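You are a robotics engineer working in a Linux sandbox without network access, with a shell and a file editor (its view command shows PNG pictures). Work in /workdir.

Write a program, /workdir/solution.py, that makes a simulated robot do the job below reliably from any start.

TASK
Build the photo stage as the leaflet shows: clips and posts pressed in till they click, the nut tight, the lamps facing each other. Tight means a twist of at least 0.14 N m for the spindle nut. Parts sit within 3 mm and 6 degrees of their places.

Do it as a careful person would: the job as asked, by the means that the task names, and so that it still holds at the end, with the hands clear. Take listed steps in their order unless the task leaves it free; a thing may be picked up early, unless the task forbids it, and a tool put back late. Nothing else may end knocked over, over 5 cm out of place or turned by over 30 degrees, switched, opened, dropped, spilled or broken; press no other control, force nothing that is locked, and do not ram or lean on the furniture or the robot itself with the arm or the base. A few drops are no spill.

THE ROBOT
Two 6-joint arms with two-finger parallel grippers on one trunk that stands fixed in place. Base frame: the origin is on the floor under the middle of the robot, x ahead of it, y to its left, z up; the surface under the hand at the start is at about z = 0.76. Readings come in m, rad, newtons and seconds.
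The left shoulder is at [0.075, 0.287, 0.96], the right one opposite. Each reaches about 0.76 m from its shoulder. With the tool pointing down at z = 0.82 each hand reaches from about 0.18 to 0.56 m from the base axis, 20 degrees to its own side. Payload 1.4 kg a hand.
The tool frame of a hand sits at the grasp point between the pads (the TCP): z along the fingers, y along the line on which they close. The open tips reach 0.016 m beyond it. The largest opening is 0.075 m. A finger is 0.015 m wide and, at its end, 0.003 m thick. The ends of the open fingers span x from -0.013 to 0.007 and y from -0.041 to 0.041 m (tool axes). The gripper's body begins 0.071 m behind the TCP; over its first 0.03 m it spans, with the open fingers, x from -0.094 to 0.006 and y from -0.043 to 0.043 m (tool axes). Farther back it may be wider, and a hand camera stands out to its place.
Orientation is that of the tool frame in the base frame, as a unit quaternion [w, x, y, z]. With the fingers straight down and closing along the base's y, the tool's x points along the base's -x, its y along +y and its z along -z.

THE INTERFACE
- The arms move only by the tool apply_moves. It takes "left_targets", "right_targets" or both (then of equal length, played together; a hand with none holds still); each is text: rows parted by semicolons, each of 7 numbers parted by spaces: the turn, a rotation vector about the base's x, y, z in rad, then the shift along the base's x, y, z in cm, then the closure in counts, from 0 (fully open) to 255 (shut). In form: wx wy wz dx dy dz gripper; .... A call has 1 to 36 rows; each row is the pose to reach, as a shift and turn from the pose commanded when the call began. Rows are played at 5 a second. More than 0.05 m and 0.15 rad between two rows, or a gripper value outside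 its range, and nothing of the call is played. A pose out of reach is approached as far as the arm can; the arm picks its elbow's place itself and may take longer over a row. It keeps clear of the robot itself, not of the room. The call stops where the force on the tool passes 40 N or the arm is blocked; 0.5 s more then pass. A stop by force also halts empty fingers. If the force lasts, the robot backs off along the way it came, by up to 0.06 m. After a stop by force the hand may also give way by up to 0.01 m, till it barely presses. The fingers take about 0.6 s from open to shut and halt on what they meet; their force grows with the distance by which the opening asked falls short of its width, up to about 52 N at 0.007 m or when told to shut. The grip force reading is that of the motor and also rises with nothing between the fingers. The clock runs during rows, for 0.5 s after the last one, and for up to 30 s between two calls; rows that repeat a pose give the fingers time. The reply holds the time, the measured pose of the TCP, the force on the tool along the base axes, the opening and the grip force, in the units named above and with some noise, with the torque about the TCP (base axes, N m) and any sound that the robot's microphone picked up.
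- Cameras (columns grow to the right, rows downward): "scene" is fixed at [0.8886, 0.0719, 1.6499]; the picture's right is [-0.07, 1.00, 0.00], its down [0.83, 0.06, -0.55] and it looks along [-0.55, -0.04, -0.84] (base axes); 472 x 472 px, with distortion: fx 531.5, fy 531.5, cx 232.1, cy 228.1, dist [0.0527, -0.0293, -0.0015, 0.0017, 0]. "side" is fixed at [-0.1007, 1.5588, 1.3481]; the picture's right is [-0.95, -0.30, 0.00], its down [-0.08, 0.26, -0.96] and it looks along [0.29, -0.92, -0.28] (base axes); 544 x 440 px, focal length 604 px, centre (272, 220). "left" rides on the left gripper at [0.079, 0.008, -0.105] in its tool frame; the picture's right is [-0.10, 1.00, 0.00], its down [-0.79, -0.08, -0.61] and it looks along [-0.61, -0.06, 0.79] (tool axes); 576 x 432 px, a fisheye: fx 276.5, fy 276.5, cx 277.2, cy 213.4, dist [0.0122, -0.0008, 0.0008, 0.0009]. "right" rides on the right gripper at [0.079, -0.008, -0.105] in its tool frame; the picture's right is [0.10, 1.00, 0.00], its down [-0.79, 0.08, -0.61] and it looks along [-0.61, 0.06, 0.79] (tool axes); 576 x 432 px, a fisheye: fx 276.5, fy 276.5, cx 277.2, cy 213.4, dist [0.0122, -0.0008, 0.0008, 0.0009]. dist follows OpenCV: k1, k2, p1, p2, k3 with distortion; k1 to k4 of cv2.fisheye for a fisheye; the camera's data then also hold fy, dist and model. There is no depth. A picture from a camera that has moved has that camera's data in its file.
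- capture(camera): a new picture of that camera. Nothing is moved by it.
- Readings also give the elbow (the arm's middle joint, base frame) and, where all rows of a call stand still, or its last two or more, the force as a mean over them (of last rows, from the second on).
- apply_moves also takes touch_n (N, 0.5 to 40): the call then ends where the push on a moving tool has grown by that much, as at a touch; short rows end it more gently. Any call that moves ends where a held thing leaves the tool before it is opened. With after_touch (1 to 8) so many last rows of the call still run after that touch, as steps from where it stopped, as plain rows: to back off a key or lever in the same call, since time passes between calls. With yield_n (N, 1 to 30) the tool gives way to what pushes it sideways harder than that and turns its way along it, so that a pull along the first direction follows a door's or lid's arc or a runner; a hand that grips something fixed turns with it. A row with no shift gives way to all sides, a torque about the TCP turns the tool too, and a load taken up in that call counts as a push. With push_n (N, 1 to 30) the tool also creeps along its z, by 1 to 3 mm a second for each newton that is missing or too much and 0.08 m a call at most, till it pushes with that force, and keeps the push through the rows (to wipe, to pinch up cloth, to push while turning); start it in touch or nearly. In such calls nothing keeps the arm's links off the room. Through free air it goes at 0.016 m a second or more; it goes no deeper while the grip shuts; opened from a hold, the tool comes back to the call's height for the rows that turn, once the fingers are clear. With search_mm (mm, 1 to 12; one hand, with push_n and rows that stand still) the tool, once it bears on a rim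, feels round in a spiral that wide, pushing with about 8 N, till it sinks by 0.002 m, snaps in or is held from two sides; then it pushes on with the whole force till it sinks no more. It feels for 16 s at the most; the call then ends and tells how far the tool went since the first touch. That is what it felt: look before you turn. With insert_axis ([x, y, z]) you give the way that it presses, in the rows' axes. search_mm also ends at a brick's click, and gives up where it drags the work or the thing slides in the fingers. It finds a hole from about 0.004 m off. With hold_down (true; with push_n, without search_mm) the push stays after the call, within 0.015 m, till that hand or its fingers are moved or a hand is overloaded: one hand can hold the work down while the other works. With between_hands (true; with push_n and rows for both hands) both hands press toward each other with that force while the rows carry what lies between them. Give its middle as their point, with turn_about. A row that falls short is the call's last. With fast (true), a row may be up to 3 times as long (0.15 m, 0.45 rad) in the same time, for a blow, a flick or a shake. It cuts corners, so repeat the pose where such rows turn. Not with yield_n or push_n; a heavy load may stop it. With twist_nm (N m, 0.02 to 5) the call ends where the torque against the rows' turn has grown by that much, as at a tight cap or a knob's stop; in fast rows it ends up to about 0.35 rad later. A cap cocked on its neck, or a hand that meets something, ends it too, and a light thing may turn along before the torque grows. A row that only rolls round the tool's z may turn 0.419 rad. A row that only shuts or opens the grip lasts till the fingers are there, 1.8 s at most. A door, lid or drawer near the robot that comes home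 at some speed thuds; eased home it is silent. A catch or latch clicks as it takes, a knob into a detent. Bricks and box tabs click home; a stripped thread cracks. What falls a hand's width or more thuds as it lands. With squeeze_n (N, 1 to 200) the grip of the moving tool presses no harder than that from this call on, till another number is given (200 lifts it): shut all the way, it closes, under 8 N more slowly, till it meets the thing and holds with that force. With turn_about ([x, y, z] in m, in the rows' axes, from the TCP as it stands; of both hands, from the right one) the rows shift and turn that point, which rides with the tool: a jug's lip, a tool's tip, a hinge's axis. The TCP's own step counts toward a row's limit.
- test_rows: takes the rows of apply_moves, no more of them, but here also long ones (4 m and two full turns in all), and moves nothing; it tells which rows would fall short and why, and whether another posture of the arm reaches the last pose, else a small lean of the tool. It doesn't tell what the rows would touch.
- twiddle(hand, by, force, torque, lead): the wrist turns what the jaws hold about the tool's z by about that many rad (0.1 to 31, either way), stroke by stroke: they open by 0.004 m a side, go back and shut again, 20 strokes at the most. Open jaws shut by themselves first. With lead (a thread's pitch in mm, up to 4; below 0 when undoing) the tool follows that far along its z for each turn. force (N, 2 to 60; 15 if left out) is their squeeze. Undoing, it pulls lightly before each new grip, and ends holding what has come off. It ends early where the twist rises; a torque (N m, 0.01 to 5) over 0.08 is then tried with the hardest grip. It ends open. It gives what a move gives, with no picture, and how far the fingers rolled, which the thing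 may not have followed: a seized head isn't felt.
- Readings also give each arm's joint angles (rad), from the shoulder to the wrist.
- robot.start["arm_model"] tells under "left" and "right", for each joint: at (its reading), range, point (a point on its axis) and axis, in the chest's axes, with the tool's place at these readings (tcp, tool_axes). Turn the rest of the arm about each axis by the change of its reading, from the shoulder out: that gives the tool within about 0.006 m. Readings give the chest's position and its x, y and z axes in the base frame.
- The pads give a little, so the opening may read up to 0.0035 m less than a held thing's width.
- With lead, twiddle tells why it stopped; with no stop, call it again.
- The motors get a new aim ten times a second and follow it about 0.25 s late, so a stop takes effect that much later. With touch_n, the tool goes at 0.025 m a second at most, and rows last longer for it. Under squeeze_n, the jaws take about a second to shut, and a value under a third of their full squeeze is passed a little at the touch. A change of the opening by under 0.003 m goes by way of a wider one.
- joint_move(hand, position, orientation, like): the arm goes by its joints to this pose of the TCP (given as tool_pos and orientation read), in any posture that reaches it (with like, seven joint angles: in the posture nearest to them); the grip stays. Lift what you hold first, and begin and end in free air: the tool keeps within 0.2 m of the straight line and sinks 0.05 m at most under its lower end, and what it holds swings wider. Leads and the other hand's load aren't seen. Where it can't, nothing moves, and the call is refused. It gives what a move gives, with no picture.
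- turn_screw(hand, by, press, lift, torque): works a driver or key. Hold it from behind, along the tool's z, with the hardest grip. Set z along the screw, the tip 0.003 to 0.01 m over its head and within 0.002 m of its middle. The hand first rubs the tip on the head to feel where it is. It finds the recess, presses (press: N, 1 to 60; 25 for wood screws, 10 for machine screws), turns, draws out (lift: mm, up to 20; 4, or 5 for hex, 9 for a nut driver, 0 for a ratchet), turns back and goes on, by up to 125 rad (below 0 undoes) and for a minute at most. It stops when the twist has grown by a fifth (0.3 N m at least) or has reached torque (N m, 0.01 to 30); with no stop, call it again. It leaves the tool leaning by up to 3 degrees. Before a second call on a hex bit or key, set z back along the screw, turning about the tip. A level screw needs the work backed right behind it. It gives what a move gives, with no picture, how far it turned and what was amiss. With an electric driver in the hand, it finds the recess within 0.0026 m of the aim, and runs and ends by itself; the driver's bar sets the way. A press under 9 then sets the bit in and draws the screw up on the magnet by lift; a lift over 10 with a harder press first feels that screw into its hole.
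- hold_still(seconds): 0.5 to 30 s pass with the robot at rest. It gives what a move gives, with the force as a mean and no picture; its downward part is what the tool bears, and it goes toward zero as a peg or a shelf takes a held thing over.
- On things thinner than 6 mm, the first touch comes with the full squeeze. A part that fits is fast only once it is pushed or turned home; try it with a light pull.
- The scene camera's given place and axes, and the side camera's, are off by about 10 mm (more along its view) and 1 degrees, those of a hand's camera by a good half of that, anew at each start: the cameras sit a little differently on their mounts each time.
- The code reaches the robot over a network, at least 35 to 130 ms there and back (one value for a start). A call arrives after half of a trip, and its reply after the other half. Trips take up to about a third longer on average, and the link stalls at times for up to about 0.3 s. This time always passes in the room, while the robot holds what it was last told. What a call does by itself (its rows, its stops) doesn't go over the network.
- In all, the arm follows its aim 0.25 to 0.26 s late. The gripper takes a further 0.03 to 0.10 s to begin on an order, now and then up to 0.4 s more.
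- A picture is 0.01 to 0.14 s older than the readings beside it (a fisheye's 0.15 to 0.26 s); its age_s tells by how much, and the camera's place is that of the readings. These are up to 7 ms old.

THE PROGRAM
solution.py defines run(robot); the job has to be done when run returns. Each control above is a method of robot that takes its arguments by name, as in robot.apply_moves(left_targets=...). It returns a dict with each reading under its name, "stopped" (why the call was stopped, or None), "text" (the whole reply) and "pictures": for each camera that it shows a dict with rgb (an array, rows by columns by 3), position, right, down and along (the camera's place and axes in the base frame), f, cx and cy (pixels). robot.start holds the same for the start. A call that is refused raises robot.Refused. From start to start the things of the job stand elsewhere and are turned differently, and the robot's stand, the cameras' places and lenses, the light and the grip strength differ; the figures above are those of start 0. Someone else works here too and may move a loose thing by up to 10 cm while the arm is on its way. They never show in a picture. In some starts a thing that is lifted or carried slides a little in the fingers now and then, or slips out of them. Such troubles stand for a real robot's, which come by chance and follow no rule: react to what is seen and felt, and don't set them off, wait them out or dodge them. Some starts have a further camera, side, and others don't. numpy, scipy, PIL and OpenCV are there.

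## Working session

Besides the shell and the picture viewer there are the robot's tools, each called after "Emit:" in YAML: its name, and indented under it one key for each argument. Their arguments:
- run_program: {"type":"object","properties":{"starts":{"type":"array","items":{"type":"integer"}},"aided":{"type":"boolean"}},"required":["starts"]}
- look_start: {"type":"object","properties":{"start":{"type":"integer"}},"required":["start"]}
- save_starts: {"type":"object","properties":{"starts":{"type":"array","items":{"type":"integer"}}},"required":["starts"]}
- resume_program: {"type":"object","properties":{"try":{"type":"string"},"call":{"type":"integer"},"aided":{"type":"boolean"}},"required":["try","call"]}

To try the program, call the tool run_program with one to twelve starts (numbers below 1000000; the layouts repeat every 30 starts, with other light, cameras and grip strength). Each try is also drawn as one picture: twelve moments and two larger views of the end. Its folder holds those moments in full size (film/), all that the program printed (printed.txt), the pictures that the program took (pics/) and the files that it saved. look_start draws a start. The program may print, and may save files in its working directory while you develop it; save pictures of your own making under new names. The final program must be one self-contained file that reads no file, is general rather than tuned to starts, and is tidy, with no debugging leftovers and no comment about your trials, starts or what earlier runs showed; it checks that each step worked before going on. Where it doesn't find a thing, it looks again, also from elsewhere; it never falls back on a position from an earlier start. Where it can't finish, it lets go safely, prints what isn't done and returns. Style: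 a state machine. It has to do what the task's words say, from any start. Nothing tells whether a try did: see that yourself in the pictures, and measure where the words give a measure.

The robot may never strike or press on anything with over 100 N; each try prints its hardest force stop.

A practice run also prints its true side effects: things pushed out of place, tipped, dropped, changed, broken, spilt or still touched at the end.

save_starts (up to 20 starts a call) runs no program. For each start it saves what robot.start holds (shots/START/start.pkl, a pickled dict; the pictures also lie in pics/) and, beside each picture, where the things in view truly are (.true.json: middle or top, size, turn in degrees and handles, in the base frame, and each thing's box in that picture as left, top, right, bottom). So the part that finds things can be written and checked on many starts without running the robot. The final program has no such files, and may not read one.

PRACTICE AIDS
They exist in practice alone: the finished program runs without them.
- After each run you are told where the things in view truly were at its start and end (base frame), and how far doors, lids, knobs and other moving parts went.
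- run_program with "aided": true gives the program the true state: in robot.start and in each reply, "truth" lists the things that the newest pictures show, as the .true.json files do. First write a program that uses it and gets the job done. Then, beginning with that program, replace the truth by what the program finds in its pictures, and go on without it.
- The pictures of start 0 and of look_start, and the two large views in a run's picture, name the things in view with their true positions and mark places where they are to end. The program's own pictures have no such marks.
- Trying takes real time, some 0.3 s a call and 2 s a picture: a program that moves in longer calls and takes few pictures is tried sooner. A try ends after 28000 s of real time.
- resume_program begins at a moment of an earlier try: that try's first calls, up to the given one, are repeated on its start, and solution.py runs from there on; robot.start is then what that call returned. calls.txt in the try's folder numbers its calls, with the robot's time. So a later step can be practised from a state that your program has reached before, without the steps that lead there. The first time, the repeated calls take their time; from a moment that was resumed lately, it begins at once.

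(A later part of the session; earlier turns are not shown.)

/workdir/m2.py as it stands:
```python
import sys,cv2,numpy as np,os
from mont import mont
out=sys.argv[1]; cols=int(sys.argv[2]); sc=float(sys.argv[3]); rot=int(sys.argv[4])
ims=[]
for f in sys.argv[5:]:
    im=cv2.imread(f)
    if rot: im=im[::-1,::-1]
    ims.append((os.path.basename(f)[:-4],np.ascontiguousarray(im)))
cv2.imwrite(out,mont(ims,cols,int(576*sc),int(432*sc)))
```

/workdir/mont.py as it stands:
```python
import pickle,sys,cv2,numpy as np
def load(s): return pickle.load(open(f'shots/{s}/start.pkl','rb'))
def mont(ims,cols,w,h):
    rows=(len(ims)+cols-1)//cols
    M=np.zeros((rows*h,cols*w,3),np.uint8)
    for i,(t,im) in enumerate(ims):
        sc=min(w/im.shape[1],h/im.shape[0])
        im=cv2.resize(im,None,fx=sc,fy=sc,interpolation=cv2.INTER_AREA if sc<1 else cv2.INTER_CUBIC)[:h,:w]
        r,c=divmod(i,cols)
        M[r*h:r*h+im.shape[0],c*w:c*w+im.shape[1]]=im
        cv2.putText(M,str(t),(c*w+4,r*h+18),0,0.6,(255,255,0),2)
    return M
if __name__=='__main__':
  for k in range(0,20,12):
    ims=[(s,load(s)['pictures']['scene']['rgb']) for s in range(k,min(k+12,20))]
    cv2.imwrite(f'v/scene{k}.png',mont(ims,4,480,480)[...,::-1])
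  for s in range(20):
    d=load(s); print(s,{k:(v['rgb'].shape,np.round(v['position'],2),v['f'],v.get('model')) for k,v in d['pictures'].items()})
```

View /workdir/v/a.png

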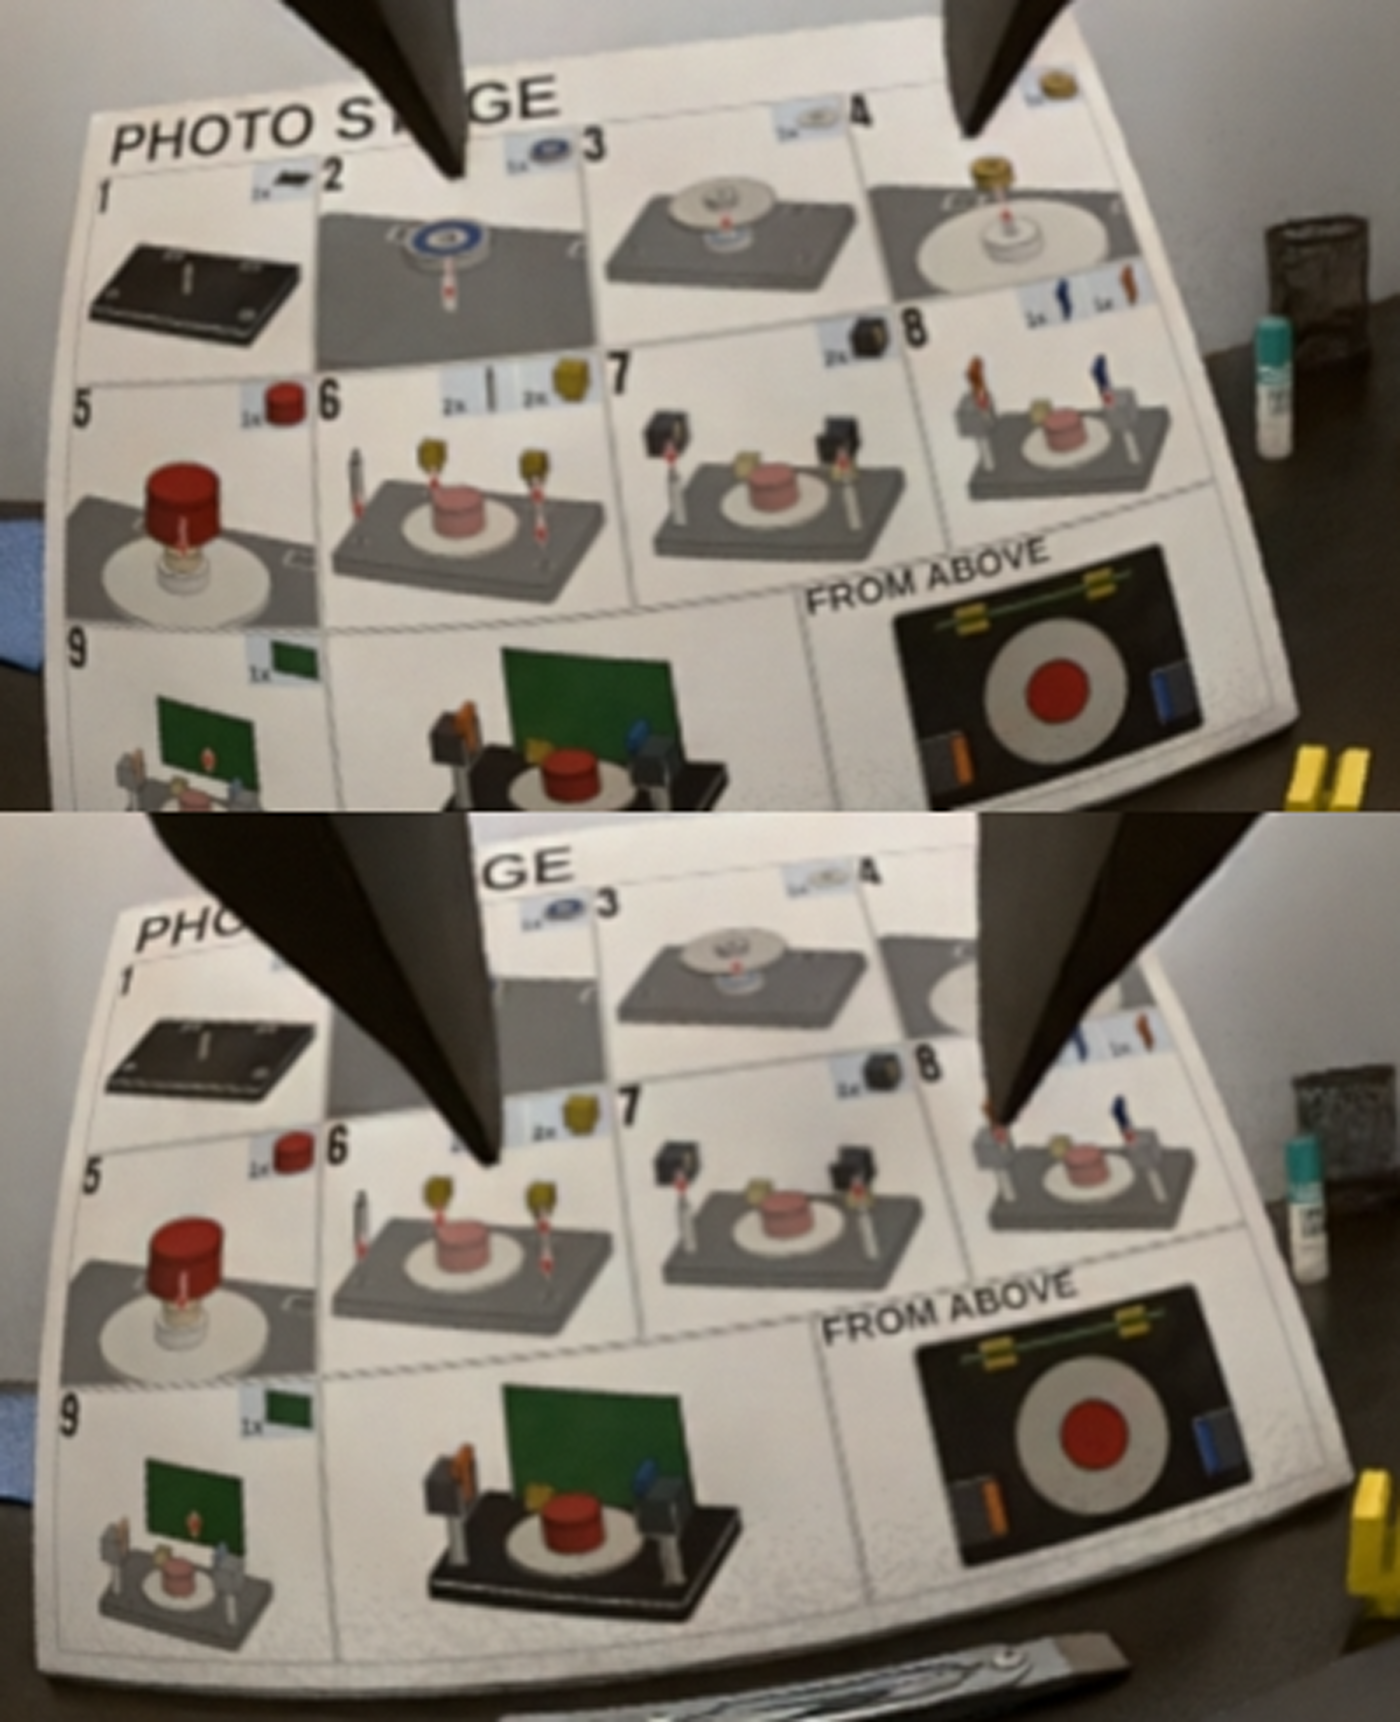

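```bash
cd /workdir; cat > k1.py <<'E'
import pickle,re,numpy as np
from scipy.spatial.transform import Rotation as Ro
np.set_printoptions(precision=4,suppress=True,linewidth=160)
def fk(m,q):
    R=np.eye(3);t=np.zeros(3)
    for i in range(7):
        a=np.array(m['axis'][i]);
        if np.linalg.norm(a)<.5: continue
        Ri=Ro.from_rotvec(a/np.linalg.norm(a)*(q[i]-m['at'][i])).as_matrix();p=np.array(m['point'][i])
        t=t+R@(p-Ri@p);R=R@Ri
    return R@np.array(m['tcp'])+t+[0,0,.96],R@np.array(m['tool_axes']).T
d=pickle.load(open('shots/0/start.pkl','rb'))
txt=open('runs/004_start0/printed.txt').read()
P=[eval(x) for x in re.findall(r'left_tool_pos: (\[.*?\])',txt)]
O=[eval(x) for x in re.findall(r'left_orientation: (\[.*?\])',txt)]
Q=[eval(x) for x in re.findall(r'left_joint angles: (\[.*?\])',txt)]
for p,o,q in zip(P,O,Q):
    pp,R=fk(d['arm_model']['left'],q)
    print((pp-p)*1000,np.degrees((Ro.from_matrix(R)*Ro.from_quat(o[1:]+o[:1]).inv()).as_rotvec()),q)
# canonical form at q=[0,0,0,pi/2,pi/2,pi/2,0]
for s in (0,1,2,24):
  d=pickle.load(open(f'shots/{s}/start.pkl','rb'))
  for h in('left','right'):
    m=d['arm_model'][h];q=[0,0,0,np.pi/2,np.pi/2,np.pi/2,0]
    R=np.eye(3);t=np.zeros(3);print(s,h,d['chest position'])
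    for i in range(7):
        a=np.array(m['axis'][i]);
        if np.linalg.norm(a)<.5: continue
        p=np.array(m['point'][i])
        if s==0: print('  ',R@p+t,R@a)
        Ri=Ro.from_rotvec(a/np.linalg.norm(a)*(q[i]-m['at'][i])).as_matrix()
        t=t+R@(p-Ri@p);R=R@Ri
    p,R=fk(m,q);print('  ',p,R.ravel())
E
python3 k1.py
```

```text
[-0.0983 -0.0794  0.2975] [-0.0404 -0.0611  0.0013] [0.721, 0.19, 0.0, 1.583, 1.347, 1.578, 0.707]
[ 0.0948  0.361  -0.2665] [-0.0285 -0.0553 -0.0142] [0.408, 0.229, 0.0, 1.428, 0.77, 1.838, 0.312]
[0.4311 0.075  0.6291] [-0.0058 -0.1479 -0.0004] [0.351, 0.394, 0.0, 1.487, 0.321, 1.841, 0.22]
[-0.0633 -0.3423  0.099 ] [-0.0442 -0.0405 -0.0635] [0.555, 0.574, 0.0, 1.232, 0.422, 2.0, 0.325]
[-0.354  -0.0092  0.4292] [-0.0228  0.0491  0.0234] [0.557, 0.635, 0.0, 1.429, 0.197, 2.005, 0.328]
[-0.0887 -0.0368 -0.5319] [-0.0295 -0.0175 -0.0053] [0.354, 0.52, 0.0, 1.702, 0.033, 1.874, 0.225]
[-0.1219 -0.4948 -0.1934] [-0.0371  0.005  -0.01  ] [0.119, 0.436, 0.0, 1.84, -0.045, 1.684, 0.086]
[-0.2071 -0.1356 -0.1666] [-0.0324  0.0772 -0.0174] [0.119, 0.335, 0.0, 1.655, 0.197, 1.682, 0.084]
[0.2329 0.1712 0.2116] [-0.0609 -0.1139  0.0618] [0.347, 1.052, 0.0, 0.37, 1.478, 1.646, 0.325]
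[-0.1308 -0.2801  0.3717] [-0.0082  0.0078 -0.0745] [0.442, 1.211, 0.0, 0.253, 1.527, 1.646, 0.415]
[0.0544 0.0431 0.0032] [-0.1529  0.0162  0.0762] [0.068, 0.223, 0.0, 2.011, 0.763, 1.593, 0.08]
0 left [0.0001, 0.0, 0.9599]
   [ 0.06    0.3    -0.0409] [ 0.  0. -1.]
   [0.08 0.3  0.  ] [-0.0001  1.      0.    ]
   [0.08   0.2999 0.264 ] [-0.0001  1.      0.    ]
   [0.325 0.3   0.324] [-0.0001  1.      0.    ]
   [0.3645 0.3    0.25  ] [1.     0.0001 0.0001]
   [0.325  0.3    0.2147] [-0. -0.  1.]
   [0.281  0.2999 1.0437] [-1.      0.      0.      0.0001  1.      0.     -0.      0.     -1.    ]
0 right [0.0001, 0.0, 0.9599]
   [ 0.06   -0.3    -0.0409] [0. 0. 1.]
   [ 0.0799 -0.3    -0.    ] [-0.  1.  0.]
   [ 0.0799 -0.3     0.264 ] [-0.  1. -0.]
   [ 0.3249 -0.3     0.324 ] [-0.  1.  0.]
   [ 0.3645 -0.3     0.25  ] [-1.     -0.0001  0.0001]
   [ 0.325  -0.3     0.2147] [-0.0001  0.0001 -1.    ]
   [ 0.281  -0.3     1.0436] [-1.      0.     -0.0001  0.      1.      0.0001  0.0001  0.     -1.    ]
1 left [0.0, 0.0002, 0.9602]
   [0.281  0.3    1.0438] [-1.     -0.0001  0.0001 -0.0001  1.      0.0001 -0.      0.0001 -1.    ]
1 right [0.0, 0.0002, 0.9602]
   [ 0.2811 -0.3     1.0437] [-1.     -0.      0.     -0.0001  1.      0.      0.0001  0.     -1.    ]
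2 left [0.0001, -0.0001, 0.9599]
   [0.2809 0.3    1.0437] [-1.      0.0001 -0.0001  0.0002  1.      0.0001  0.      0.0001 -1.    ]
2 right [0.0001, -0.0001, 0.9599]
   [ 0.281  -0.3     1.0437] [-1.     -0.0001 -0.0001 -0.0001  1.      0.      0.0001 -0.     -1.    ]
24 left [-0.0002, 0.0001, 0.96]
   [0.281  0.3    1.0437] [-1.      0.      0.0001  0.      1.      0.0001 -0.0001  0.     -1.    ]
24 right [-0.0002, 0.0001, 0.96]
   [ 0.281  -0.2999  1.0437] [-1.     -0.     -0.0002  0.      1.      0.0001  0.0002  0.0001 -1.    ]
```

```bash
cd /workdir; mkdir -p src; cat > src/kin.py <<'E'
import numpy as np
import cv2
from scipy.spatial.transform import Rotation

HANDS = ('left', 'right')
SIDE = {'left': 1.0, 'right': -1.0}
UP = np.array([0.0, 0.0, 1.0])
DOWN = np.diag([-1.0, 1.0, -1.0])


# ---------------------------------------------------------------- geometry

def rot(v):
    return cv2.Rodrigues(np.asarray(v, float))[0]


def rotvec(R):
    return Rotation.from_matrix(R).as_rotvec()


def rx(a):
    c, s = np.cos(a), np.sin(a)
    return np.array([[1, 0, 0], [0, c, -s], [0, s, c]])


def ry(a):
    c, s = np.cos(a), np.sin(a)
    return np.array([[c, 0, s], [0, 1, 0], [-s, 0, c]])


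def rz(a):
    c, s = np.cos(a), np.sin(a)
    return np.array([[c, -s, 0], [s, c, 0], [0, 0, 1]])


def pose(R=None, p=(0, 0, 0)):
    T = np.eye(4)
    if R is not None:
        T[:3, :3] = R
    T[:3, 3] = p
    return T


def inv(T):
    return pose(T[:3, :3].T, -T[:3, :3].T @ T[:3, 3])


def apply(T, pts):
    return np.asarray(pts, float) @ T[:3, :3].T + T[:3, 3]


def shifted(T, d):
    return pose(T[:3, :3], T[:3, 3] + d)


def unit(v):
    v = np.asarray(v, float)
    return v / (np.linalg.norm(v, axis=-1, keepdims=True) + 1e-12)


def wrap(a, period=2 * np.pi):
    return (a + period / 2) % period - period / 2


def gap(A, B):
    """Distance and angle between two poses."""
    return np.linalg.norm(A[:3, 3] - B[:3, 3]), np.linalg.norm(rotvec(A[:3, :3] @ B[:3, :3].T))


def between(A, B, s):
    return pose(rot(s * rotvec(B[:3, :3] @ A[:3, :3].T)) @ A[:3, :3], (1 - s) * A[:3, 3] + s * B[:3, 3])


# ---------------------------------------------------------------- arm kinematics
# Joint angles are kept as turns about the base's own axes, the same for both arms:
# shoulder yaw, three pitches, wrist swing, wrist roll.

UPPER, FORE, FORE_RISE = 0.264, np.hypot(0.245, 0.06), np.arctan2(0.06, 0.245)
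WRIST_DROP, TCP_AT = 0.074, np.array([0.044, 0.0, 0.1663])
Q_LOW = np.array([-2.5, -1.53, 0.035, -1.535, -1.535, -2.059])
Q_HIGH = np.array([2.5, 2.05, 3.05, 1.535, 1.535, 2.059])


def shoulder(hand):
    return np.array([0.06, 0.3 * SIDE[hand], 0.96])


def joints_of(hand, read):
    s = SIDE[hand]
    return np.array([-s * read[0], read[1], read[3], read[4], s * (read[5] - np.pi / 2), s * read[6]])


def chain(hand, q):
    """Points on the joint axes, the axes and the tool pose."""
    R1 = rz(q[0])
    p1 = shoulder(hand)
    p2 = p1 + 0.02 * R1[:, 0]
    p3 = p2 + R1 @ ry(q[1]) @ [0, 0, UPPER]
    p4 = p3 + R1 @ ry(q[1] + q[2] - np.pi / 2 - FORE_RISE) @ [FORE, 0, 0]
    R4 = R1 @ ry(q[1] + q[2] + q[3] - np.pi)
    p5 = p4 - WRIST_DROP * R4[:, 2]
    R5 = R4 @ rx(q[4])
    R = R5 @ rz(q[5]) @ DOWN
    points = np.array([p1, p2, p3, p4, p5, p5])
    axes = np.array([UP, R1[:, 1], R1[:, 1], R1[:, 1], R4[:, 0], R5[:, 2]])
    return points, axes, pose(R, p5 + R @ TCP_AT)


def forward(hand, q):
    return chain(hand, q)[2]


def inverse(hand, T):
    """Joint angles for a tool pose, or None where the arm is too short."""
    w = T[:3, 3] - T[:3, :3] @ TCP_AT - shoulder(hand)
    yaw = np.arctan2(w[1], w[0])
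    M = rz(-yaw) @ T[:3, :3] @ DOWN
    swing = -np.arcsin(np.clip(M[1, 2], -1, 1))
    pitch, roll = np.arctan2(M[0, 2], M[2, 2]), np.arctan2(M[1, 0], M[1, 1])
    r = np.hypot(w[0], w[1]) + WRIST_DROP * np.sin(pitch) - 0.02
    z = w[2] + WRIST_DROP * np.cos(pitch)
    c = (r * r + z * z - UPPER ** 2 - FORE ** 2) / (2 * UPPER * FORE)
    if abs(c) > 1:
        return None
    bend = np.arccos(c)
    q2 = np.arctan2(r, z) - np.arctan2(FORE * np.sin(bend), UPPER + FORE * c)
    q3 = bend + FORE_RISE
    return np.array([yaw, q2, q3, wrap(pitch + np.pi - q2 - q3), swing, roll])


def leeway(hand, T):
    """How far (rad) the arm is from its joint ends and from being stretched out."""
    q = inverse(hand, T)
    if q is None:
        return -1.0
    return min((q - Q_LOW).min(), (Q_HIGH - q).min(), 0.5 * (q[2] - FORE_RISE - 0.15))


def read_pose(reply, hand):
    w, x, y, z = reply[hand + '_orientation']
    return pose(Rotation.from_quat([x, y, z, w]).as_matrix(), reply[hand + '_tool_pos'])


def tool_pose(p, heading, lean):
    """Fingers down with their back to the heading, then leant out along it."""
    return pose(rz(heading) @ ry(-lean) @ DOWN, p)
E
cat > src/e1.py <<'E'
import pickle,time
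def run(robot):
    s=robot.start
    cmd={h:read_pose(s,h) for h in HANDS}
    last={h:s for h in HANDS}
    log=[]
    rng=np.random.default_rng(1)
    def go(h,T,g=0,hold=2):
        A=cmd[h]; qa=inverse(h,A); qb=inverse(h,T)
        n=1
        while True:
            Ts=[forward(h,qa+(qb-qa)*(i/n)) for i in range(n+1)]
            if all(gap(a,b)[0]<0.045 and gap(a,b)[1]<0.14 for a,b in zip(Ts,Ts[1:])): break
            n+=1
        Ts=Ts[1:]+[T]*hold
        rows=[' '.join('%.5f'%v for v in list(rotvec(X[:3,:3]@A[:3,:3].T))+list((X[:3,3]-A[:3,3])*100))+' %d'%g for X in Ts]
        t=time.time()
        r=robot.apply_moves(**{h+'_targets':';'.join(rows)})
        cmd[h]=T; last[h]=r
        q=joints_of(h,r[h+'_joint angles'])
        print(h,n,'move',np.round(qb-qa,2),'lag',np.round((qb-q)*1000),r['stopped'],[k for k in r if 'reach' in k],round(time.time()-t,2))
        log.append(dict(kind='move',hand=h,qc=qb,q=q,T=read_pose(r,h),Tc=T,f=r[h+'_wrist_force']))
        return r
    def cap(h,cam=None):
        r=robot.capture(camera=cam or h)
        log.append(dict(kind='pic',hand=h,cam=cam or h,pic=r['pictures'][cam or h],q=joints_of(h,last[h][h+'_joint angles']),T=read_pose(last[h],h),truth=r.get('truth')))
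    B=np.array([t['centre'] for t in s['truth'] if t['name']=='stage base'][0])
    park={h:tool_pose([0.25,0.42*SIDE[h],1.02],0.5*SIDE[h],0) for h in HANDS}
    for h in HANDS: go(h,park[h])
    for h in HANDS:
        k=0
        while k<22:
            hd=np.arctan2(*(B-shoulder(h))[1::-1])
            p=B+[rng.uniform(-.08,.08),rng.uniform(-.08,.08),0]; p[2]=rng.uniform(0.88,0.99)
            T=tool_pose(p,hd+rng.uniform(-1.3,1.3),rng.uniform(-0.3,0.5))
            T[:3,:3]=rot(np.array([-np.sin(hd),np.cos(hd),0])*-rng.uniform(0,0.3))@T[:3,:3]
            if leeway(h,T)<0.08: continue
            cam=apply(T,[0.079,0,-0.105]); al=T[:3,:3]@[-0.61,0,0.79]
            d=T[:3,:3].T@unit(B-cam)
            if unit(B-cam)@al<0.8 or d@[-0.79,0,-0.61]>0.0 or cam[2]<0.93: continue
            qa=inverse(h,cmd[h]); qb=inverse(h,T)
            if min(forward(h,qa+(qb-qa)*u)[2,3] for u in np.linspace(0,1,9))<0.875: continue
            k+=1
            go(h,T,255); cap(h)
        go(h,shifted(cmd[h],[0,0,0.0]),0)
        go(h,park[h])
    pickle.dump(log,open('log.pkl','wb'))
E
cat src/kin.py src/e1.py > solution.py; python3 - <<'E'
import sys; sys.path.insert(0,'src')
from kin import *
import pickle
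for s in (0,1):
  d=pickle.load(open(f'shots/{s}/start.pkl','rb'))
  for h in HANDS:
    q=joints_of(h,d[h+'_joint angles']); print(gap(forward(h,q),read_pose(d,h)), np.round(inverse(h,read_pose(d,h))-q,4))
E
```

```text
(np.float64(0.00019167223562466877), np.float64(0.002890086240882987)) [-0.0009  0.002  -0.0016  0.0022  0.0014  0.0008]
(np.float64(0.00037965179726254087), np.float64(0.0014099423921368518)) [ 0.0004 -0.001   0.0009  0.0007 -0.0006 -0.0015]
(np.float64(0.0003301321109323014), np.float64(0.0007205613287734018)) [ 0.0014 -0.0005  0.0002 -0.0002 -0.0006 -0.0015]
(np.float64(0.0006288096873957111), np.float64(0.0029798036966071843)) [ 0.0007  0.0014 -0.001   0.0012  0.0025 -0.0008]
```

Emit:
run_program:
  starts: [0]
  aided: true

```text
start 0: the program ran to its end; ended at 122 s after 94 calls; force stops 0; side effects: none; picture: runs/005_start0/film.png
truly, at the start (base frame, m): stage base middle [0.492, 0.05, 0.795], turned -90.0 degrees; bearing ring middle [0.605, 0.264, 0.769], turned -75.0 degrees; white platter middle [0.302, 0.281, 0.774], turned 22.0 degrees; red plinth middle [0.308, -0.023, 0.782], turned 135.0 degrees; green backdrop middle [0.487, 0.343, 0.826], turned 0.0 degrees; lamp head middle [0.405, -0.118, 0.784], turned -174.0 degrees; orange filter middle [0.467, -0.211, 0.791], turned -90.0 degrees; lamp head middle [0.381, -0.253, 0.784], turned -119.0 degrees; blue filter middle [0.467, -0.147, 0.791], turned -90.0 degrees; spindle nut middle [0.279, 0.1, 0.772], turned -102.0 degrees; yellow card clip middle [0.642, -0.239, 0.777], turned 12.0 degrees; yellow card clip middle [0.616, -0.099, 0.777], turned -46.0 degrees; lamp post middle [0.544, -0.122, 0.811], turned -90.0 degrees; lamp post middle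 [0.544, -0.158, 0.811], turned -90.0 degrees; grey kit board middle [0.432, 0.05, 0.771], turned -90.0 degrees; cross screwdriver middle [0.604, -0.335, 0.771], turned 3.0 degrees
truly, at the end (base frame, m): stage base middle [0.492, 0.05, 0.795], turned -90.0 degrees; bearing ring middle [0.605, 0.264, 0.769], turned -75.0 degrees; white platter middle [0.302, 0.281, 0.774], turned 22.0 degrees; red plinth middle [0.308, -0.023, 0.782], turned 135.0 degrees; green backdrop middle [0.487, 0.343, 0.826], turned 0.0 degrees; lamp head middle [0.405, -0.118, 0.784], turned -174.0 degrees; orange filter middle [0.467, -0.211, 0.791], turned -90.0 degrees; lamp head middle [0.381, -0.253, 0.784], turned -119.0 degrees; blue filter middle [0.467, -0.147, 0.791], turned -90.0 degrees; spindle nut middle [0.279, 0.1, 0.772], turned -102.0 degrees; yellow card clip middle [0.642, -0.239, 0.777], turned 12.0 degrees; yellow card clip middle [0.616, -0.099, 0.777], turned -46.0 degrees; lamp post middle [0.544, -0.122, 0.811], turned -90.0 degrees; lamp post middle [0.544, -0.158, 0.811], turned -90.0 degrees; vernier calliper middle [0.519, 0.502, 0.763], turned -90.0 degrees; flat screwdriver middle [0.609, -0.385, 0.771], turned -2.0 degrees
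truly, parts that move: calliper slide slides from 0 (shut) to 100 (open) mm: -0 at the start, -0 to -0 on the way, -0 at the end
] None [] 1.72
left 14 move [ 1.2  -0.85  0.87  0.22 -0.03 -0.23] lag [  1. -16.   3.  21. -12. -11.] None [] 5.48
right 14 move [ 1.22  0.68 -0.78 -0.24  0.22  0.52] lag [ -3.  17.  -7. -27.  13.  10.] None [] 4.45
right 4 move [ 0.07  0.33 -0.24  0.05 -0.21 -0.48] lag [  7.  22. -13.  14. -20. -12.] None [] 2.03
right 1 move [-0.03 -0.3   0.46 -0.22 -0.02 -0.03] lag [ -1. -24.  36. -34. -20. -14.] None [] 1.6
right 5 move [-0.04  0.18 -0.47  0.16 -0.1  -0.5 ] lag [ -5.  35. -28.  27. -22. -16.] None [] 2.16
right 3 move [ 0.07 -0.02  0.11 -0.02  0.06  0.23] lag [  1.  -6.  14. -11.  18.  14.] None [] 1.54
right 8 move [-0.25 -0.02  0.28 -0.04  0.28 -0.7 ] lag [ -2. -28.  19. -21.  20. -16.] None [] 2.4
right 7 move [ 0.1  -0.16  0.   -0.15 -0.24  0.66] lag [  6. -38.  14. -17. -20.  17.] None [] 2.52
right 2 move [ 0.17  0.25 -0.39  0.15 -0.04  0.04] lag [ -9.  10.  -7.  18. -17.  19.] None [] 1.87
right 2 move [-0.   -0.12  0.3  -0.14  0.05  0.25] lag [ -8. -51.  38. -33.  22.  17.] None [] 1.59
right 5 move [-0.08  0.1  -0.38  0.28 -0.12 -0.49] lag [ -5.  18.   2.  10. -22. -10.] None [] 2.19
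right 5 move [ 0.07 -0.23  0.72 -0.55 -0.25 -0.68] lag [  2. -39.  16. -27. -19. -10.] None [] 2.26
right 3 move [ 0.09 -0.09 -0.1   0.06 -0.01  0.25] lag [  5. -25. -30.  26. -18.   9.] None [] 1.31
right 12 move [-0.03  0.21 -0.49  0.58  0.36  1.52] lag [ -7.  29. -22.  21.  20.  12.] None [] 3.65
right 4 move [-0.15  0.04  0.26 -0.3   0.35  0.56] lag [  0.  30.   7. -17.  21.  11.] None [] 2.2
right 4 move [ 0.14 -0.25  0.23 -0.21 -0.21 -0.65] lag [  6. -35.  25. -27. -23. -14.] None [] 1.56
right 10 move [-0.19  0.2  -0.28  0.41 -0.06 -1.12] lag [ -7.  25. -15.  17. -14.  -9.] None [] 3.54
right 3 move [ 0.22  0.03  0.1  -0.4  -0.19  0.  ] lag [ -5.  25.  19. -24. -24.  -2.] None [] 1.76
right 5 move [-0.06  0.11 -0.1  -0.08 -0.3  -0.43] lag [ -4.  30. -21. -25. -23.  -9.] None [] 2.33
right 18 move [-0.13 -0.11 -0.02  0.41  0.61  2.3 ] lag [ -6. -41. -12.  24.  16.  14.] None [] 4.92
right 12 move [ 0.02  0.2  -0.17 -0.28 -0.29 -1.59] lag [  5.  27. -16. -29. -19. -12.] None [] 3.26
right 4 move [ 0.08  0.01 -0.11  0.17  0.14  0.38] lag [  1.  21. -15.  36.  20.  15.] None [] 2.04
right 3 move [-0.17 -0.61  0.95 -0.58  0.2   0.3 ] lag [  5. -20.  18. -32.  14.   9.] None [] 1.82
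right 1 move [0. 0. 0. 0. 0. 0.] lag [  4. -18.  18. -27.  14.   7.] None [] 1.19
right 14 move [-1.12 -0.41  0.11  0.93 -0.23 -0.33] lag [ -8. -20.   8.  26. -16.  -8.] None [] 4.11
```

```bash
cd /workdir; ls runs; cat runs/005*/printed.txt | cut -c1-170
```

```text
002_start1
004_start0
005_start0
left 9 move [ 1.27 -0.2   0.09  0.13 -0.01 -0.76] lag [ -0. -21.  10.  25. -12. -15.] None [] 2.54
right 7 move [-1.   -0.11 -0.02  0.14 -0.02  0.49] lag [  4. -25.  -9.  19.  -5.   4.] None [] 1.68
left 12 move [-0.84  0.85 -0.71 -0.24 -0.07  0.98] lag [  1.  24. -15. -25. -12.  15.] None [] 3.78
left 13 move [-0.39 -0.2   0.08 -0.16  0.08 -1.35] lag [ -5. -42.  16. -21.  17. -16.] None [] 3.75
left 10 move [ 0.07  0.21 -0.29  0.05  0.15  1.21] lag [  2.  27. -18.  25.  16.  22.] None [] 3.5
left 14 move [-0.01 -0.47  0.83 -0.31 -0.32 -1.83] lag [ -5. -34.  15. -24. -13. -14.] None [] 4.26
left 14 move [ 0.24  0.27 -0.51  0.49  0.04  1.63] lag [  3.  27. -20.  21.  18.  21.] None [] 3.95
left 5 move [-0.36  0.07 -0.18 -0.08  0.51  0.52] lag [  2.  28. -20. -19.  15.  13.] None [] 1.53
left 3 move [ 0.02  0.11 -0.1  -0.06 -0.13 -0.39] lag [  7.  29. -23. -24. -16. -21.] None [] 1.87
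left 3 move [ 0.18 -0.34  0.66 -0.28 -0.14 -0.13] lag [ -3. -26.  12. -24. -13. -16.] None [] 1.83
left 8 move [-0.17  0.49 -0.79  0.49 -0.08 -0.88] lag [ -4.  32. -28.  25. -14. -19.] None [] 2.26
left 9 move [ 0.31 -0.05  0.09 -0.06  0.01  0.87] lag [  2. -25.  -9. -12.  -3.  16.] None [] 3.25
left 2 move [-0.13 -0.32  0.6  -0.44 -0.05  0.32] lag [  2. -37.  15. -23. -12.  16.] None [] 1.69
left 10 move [ 0.05  0.26 -0.57  0.32 -0.03 -1.43] lag [  7.  27. -11.  11. -13. -17.] None [] 2.24
left 3 move [ 0.07 -0.41  0.57 -0.16 -0.09  0.08] lag [  4. -20.  10. -25. -13.  18.] None [] 1.48
left 3 move [-0.06  0.4  -0.33  0.1   0.1   0.28] lag [ -3.  41. -54.  38.  18.  14.] None [] 1.63
left 7 move [ 0.08 -0.45  0.51 -0.2   0.05  0.77] lag [  5. -26.   3. -19.  15.  19.] None [] 2.53
left 5 move [-0.29  0.25 -0.23 -0.08  0.02 -0.34] lag [ -2.  30. -28. -21.  14. -19.] None [] 2.66
left 7 move [ 0.14  0.22 -0.45  0.53 -0.03  0.74] lag [  4.  36. -35.  31. -15.  18.] None [] 2.57
left 4 move [ 0.07 -0.25  0.62 -0.84  0.18 -0.27] lag [  4. -41.  18. -29.  19. -16.] None [] 2.13
left 15 move [-0.12  0.28 -0.52  0.58  0.03 -1.89] lag [ -6.  24.  -5.   8.  14. -20.] None [] 3.71
left 9 move [ 0.06 -0.1  -0.06  0.14 -0.24  1.17] lag [  5. -43. -18.  22. -11.  20.] None [] 2.75
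left 5 move [-0.06  0.02 -0.14  0.15  0.05 -0.54] lag [ -5. -13.  -4.  15.  17. -20.] None [] 2.33
left 5 move [-0.04  0.03  0.08 -0.17 -0.02  0.7 ] lag [ -4.   9.   3. -27.  -2.  17.] None [] 2.26
left 1 move [0. 0. 0. 0. 0. 0.] lag [ -4.   9. -12.  -9.  -2.  13.] None [] 1.72
left 14 move [ 1.2  -0.85  0.87  0.22 -0.03 -0.23] lag [  1. -16.   3.  21. -12. -11.] None [] 5.48
right 14 move [ 1.22  0.68 -0.78 -0.24  0.22  0.52] lag [ -3.  17.  -7. -27.  13.  10.] None [] 4.45
right 4 move [ 0.07  0.33 -0.24  0.05 -0.21 -0.48] lag [  7.  22. -13.  14. -20. -12.] None [] 2.03
right 1 move [-0.03 -0.3   0.46 -0.22 -0.02 -0.03] lag [ -1. -24.  36. -34. -20. -14.] None [] 1.6
right 5 move [-0.04  0.18 -0.47  0.16 -0.1  -0.5 ] lag [ -5.  35. -28.  27. -22. -16.] None [] 2.16
right 3 move [ 0.07 -0.02  0.11 -0.02  0.06  0.23] lag [  1.  -6.  14. -11.  18.  14.] None [] 1.54
right 8 move [-0.25 -0.02  0.28 -0.04  0.28 -0.7 ] lag [ -2. -28.  19. -21.  20. -16.] None [] 2.4
right 7 move [ 0.1  -0.16  0.   -0.15 -0.24  0.66] lag [  6. -38.  14. -17. -20.  17.] None [] 2.52
right 2 move [ 0.17  0.25 -0.39  0.15 -0.04  0.04] lag [ -9.  10.  -7.  18. -17.  19.] None [] 1.87
right 2 move [-0.   -0.12  0.3  -0.14  0.05  0.25] lag [ -8. -51.  38. -33.  22.  17.] None [] 1.59
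right 5 move [-0.08  0.1  -0.38  0.28 -0.12 -0.49] lag [ -5.  18.   2.  10. -22. -10.] None [] 2.19
right 5 move [ 0.07 -0.23  0.72 -0.55 -0.25 -0.68] lag [  2. -39.  16. -27. -19. -10.] None [] 2.26
right 3 move [ 0.09 -0.09 -0.1   0.06 -0.01  0.25] lag [  5. -25. -30.  26. -18.   9.] None [] 1.31
right 12 move [-0.03  0.21 -0.49  0.58  0.36  1.52] lag [ -7.  29. -22.  21.  20.  12.] None [] 3.65
right 4 move [-0.15  0.04  0.26 -0.3   0.35  0.56] lag [  0.  30.   7. -17.  21.  11.] None [] 2.2
right 4 move [ 0.14 -0.25  0.23 -0.21 -0.21 -0.65] lag [  6. -35.  25. -27. -23. -14.] None [] 1.56
right 10 move [-0.19  0.2  -0.28  0.41 -0.06 -1.12] lag [ -7.  25. -15.  17. -14.  -9.] None [] 3.54
right 3 move [ 0.22  0.03  0.1  -0.4  -0.19  0.  ] lag [ -5.  25.  19. -24. -24.  -2.] None [] 1.76
right 5 move [-0.06  0.11 -0.1  -0.08 -0.3  -0.43] lag [ -4.  30. -21. -25. -23.  -9.] None [] 2.33
right 18 move [-0.13 -0.11 -0.02  0.41  0.61  2.3 ] lag [ -6. -41. -12.  24.  16.  14.] None [] 4.92
right 12 move [ 0.02  0.2  -0.17 -0.28 -0.29 -1.59] lag [  5.  27. -16. -29. -19. -12.] None [] 3.26
right 4 move [ 0.08  0.01 -0.11  0.17  0.14  0.38] lag [  1.  21. -15.  36.  20.  15.] None [] 2.04
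right 3 move [-0.17 -0.61  0.95 -0.58  0.2   0.3 ] lag [  5. -20.  18. -32.  14.   9.] None [] 1.82
right 1 move [0. 0. 0. 0. 0. 0.] lag [  4. -18.  18. -27.  14.   7.] None [] 1.19
right 14 move [-1.12 -0.41  0.11  0.93 -0.23 -0.33] lag [ -8. -20.   8.  26. -16.  -8.] None [] 4.11
```

```bash
cd /workdir; ls runs/005_start0/ runs/005_start0/pics | head -30; ls -la --time-style=full-iso runs/005_start0/pics/*.png | awk '{print $7,$9}' | head -12; python3 m2.py v/a.png 3 1.1 1 $(ls runs/005_start0/pics/*_left.png | sed -n 2,7p) $(ls runs/005_start0/pics/*_right.png | sed -n 2,4p)
```

```text
runs/005_start0/:
calls.txt
film
film.png
log.pkl
pics
printed.txt
solution.py

runs/005_start0/pics:
000_left.json
000_left.png
000_right.json
000_right.png
000_scene.json
000_scene.png
000_side.json
000_side.png
005_left.json
005_left.png
008_left.json
008_left.png
010_left.json
010_left.png
013_left.json
013_left.png
015_left.json
015_left.png
018_left.json
018_left.png
00:00:00.000000000 runs/005_start0/pics/000_left.png
00:00:00.000000000 runs/005_start0/pics/000_right.png
00:00:00.000000000 runs/005_start0/pics/000_scene.png
00:00:00.000000000 runs/005_start0/pics/000_side.png
00:00:00.000000000 runs/005_start0/pics/005_left.png
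00:00:00.000000000 runs/005_start0/pics/008_left.png
00:00:00.000000000 runs/005_start0/pics/010_left.png
00:00:00.000000000 runs/005_start0/pics/013_left.png
00:00:00.000000000 runs/005_start0/pics/015_left.png
00:00:00.000000000 runs/005_start0/pics/018_left.png
00:00:00.000000000 runs/005_start0/pics/020_left.png
00:00:00.000000000 runs/005_start0/pics/022_left.png
```

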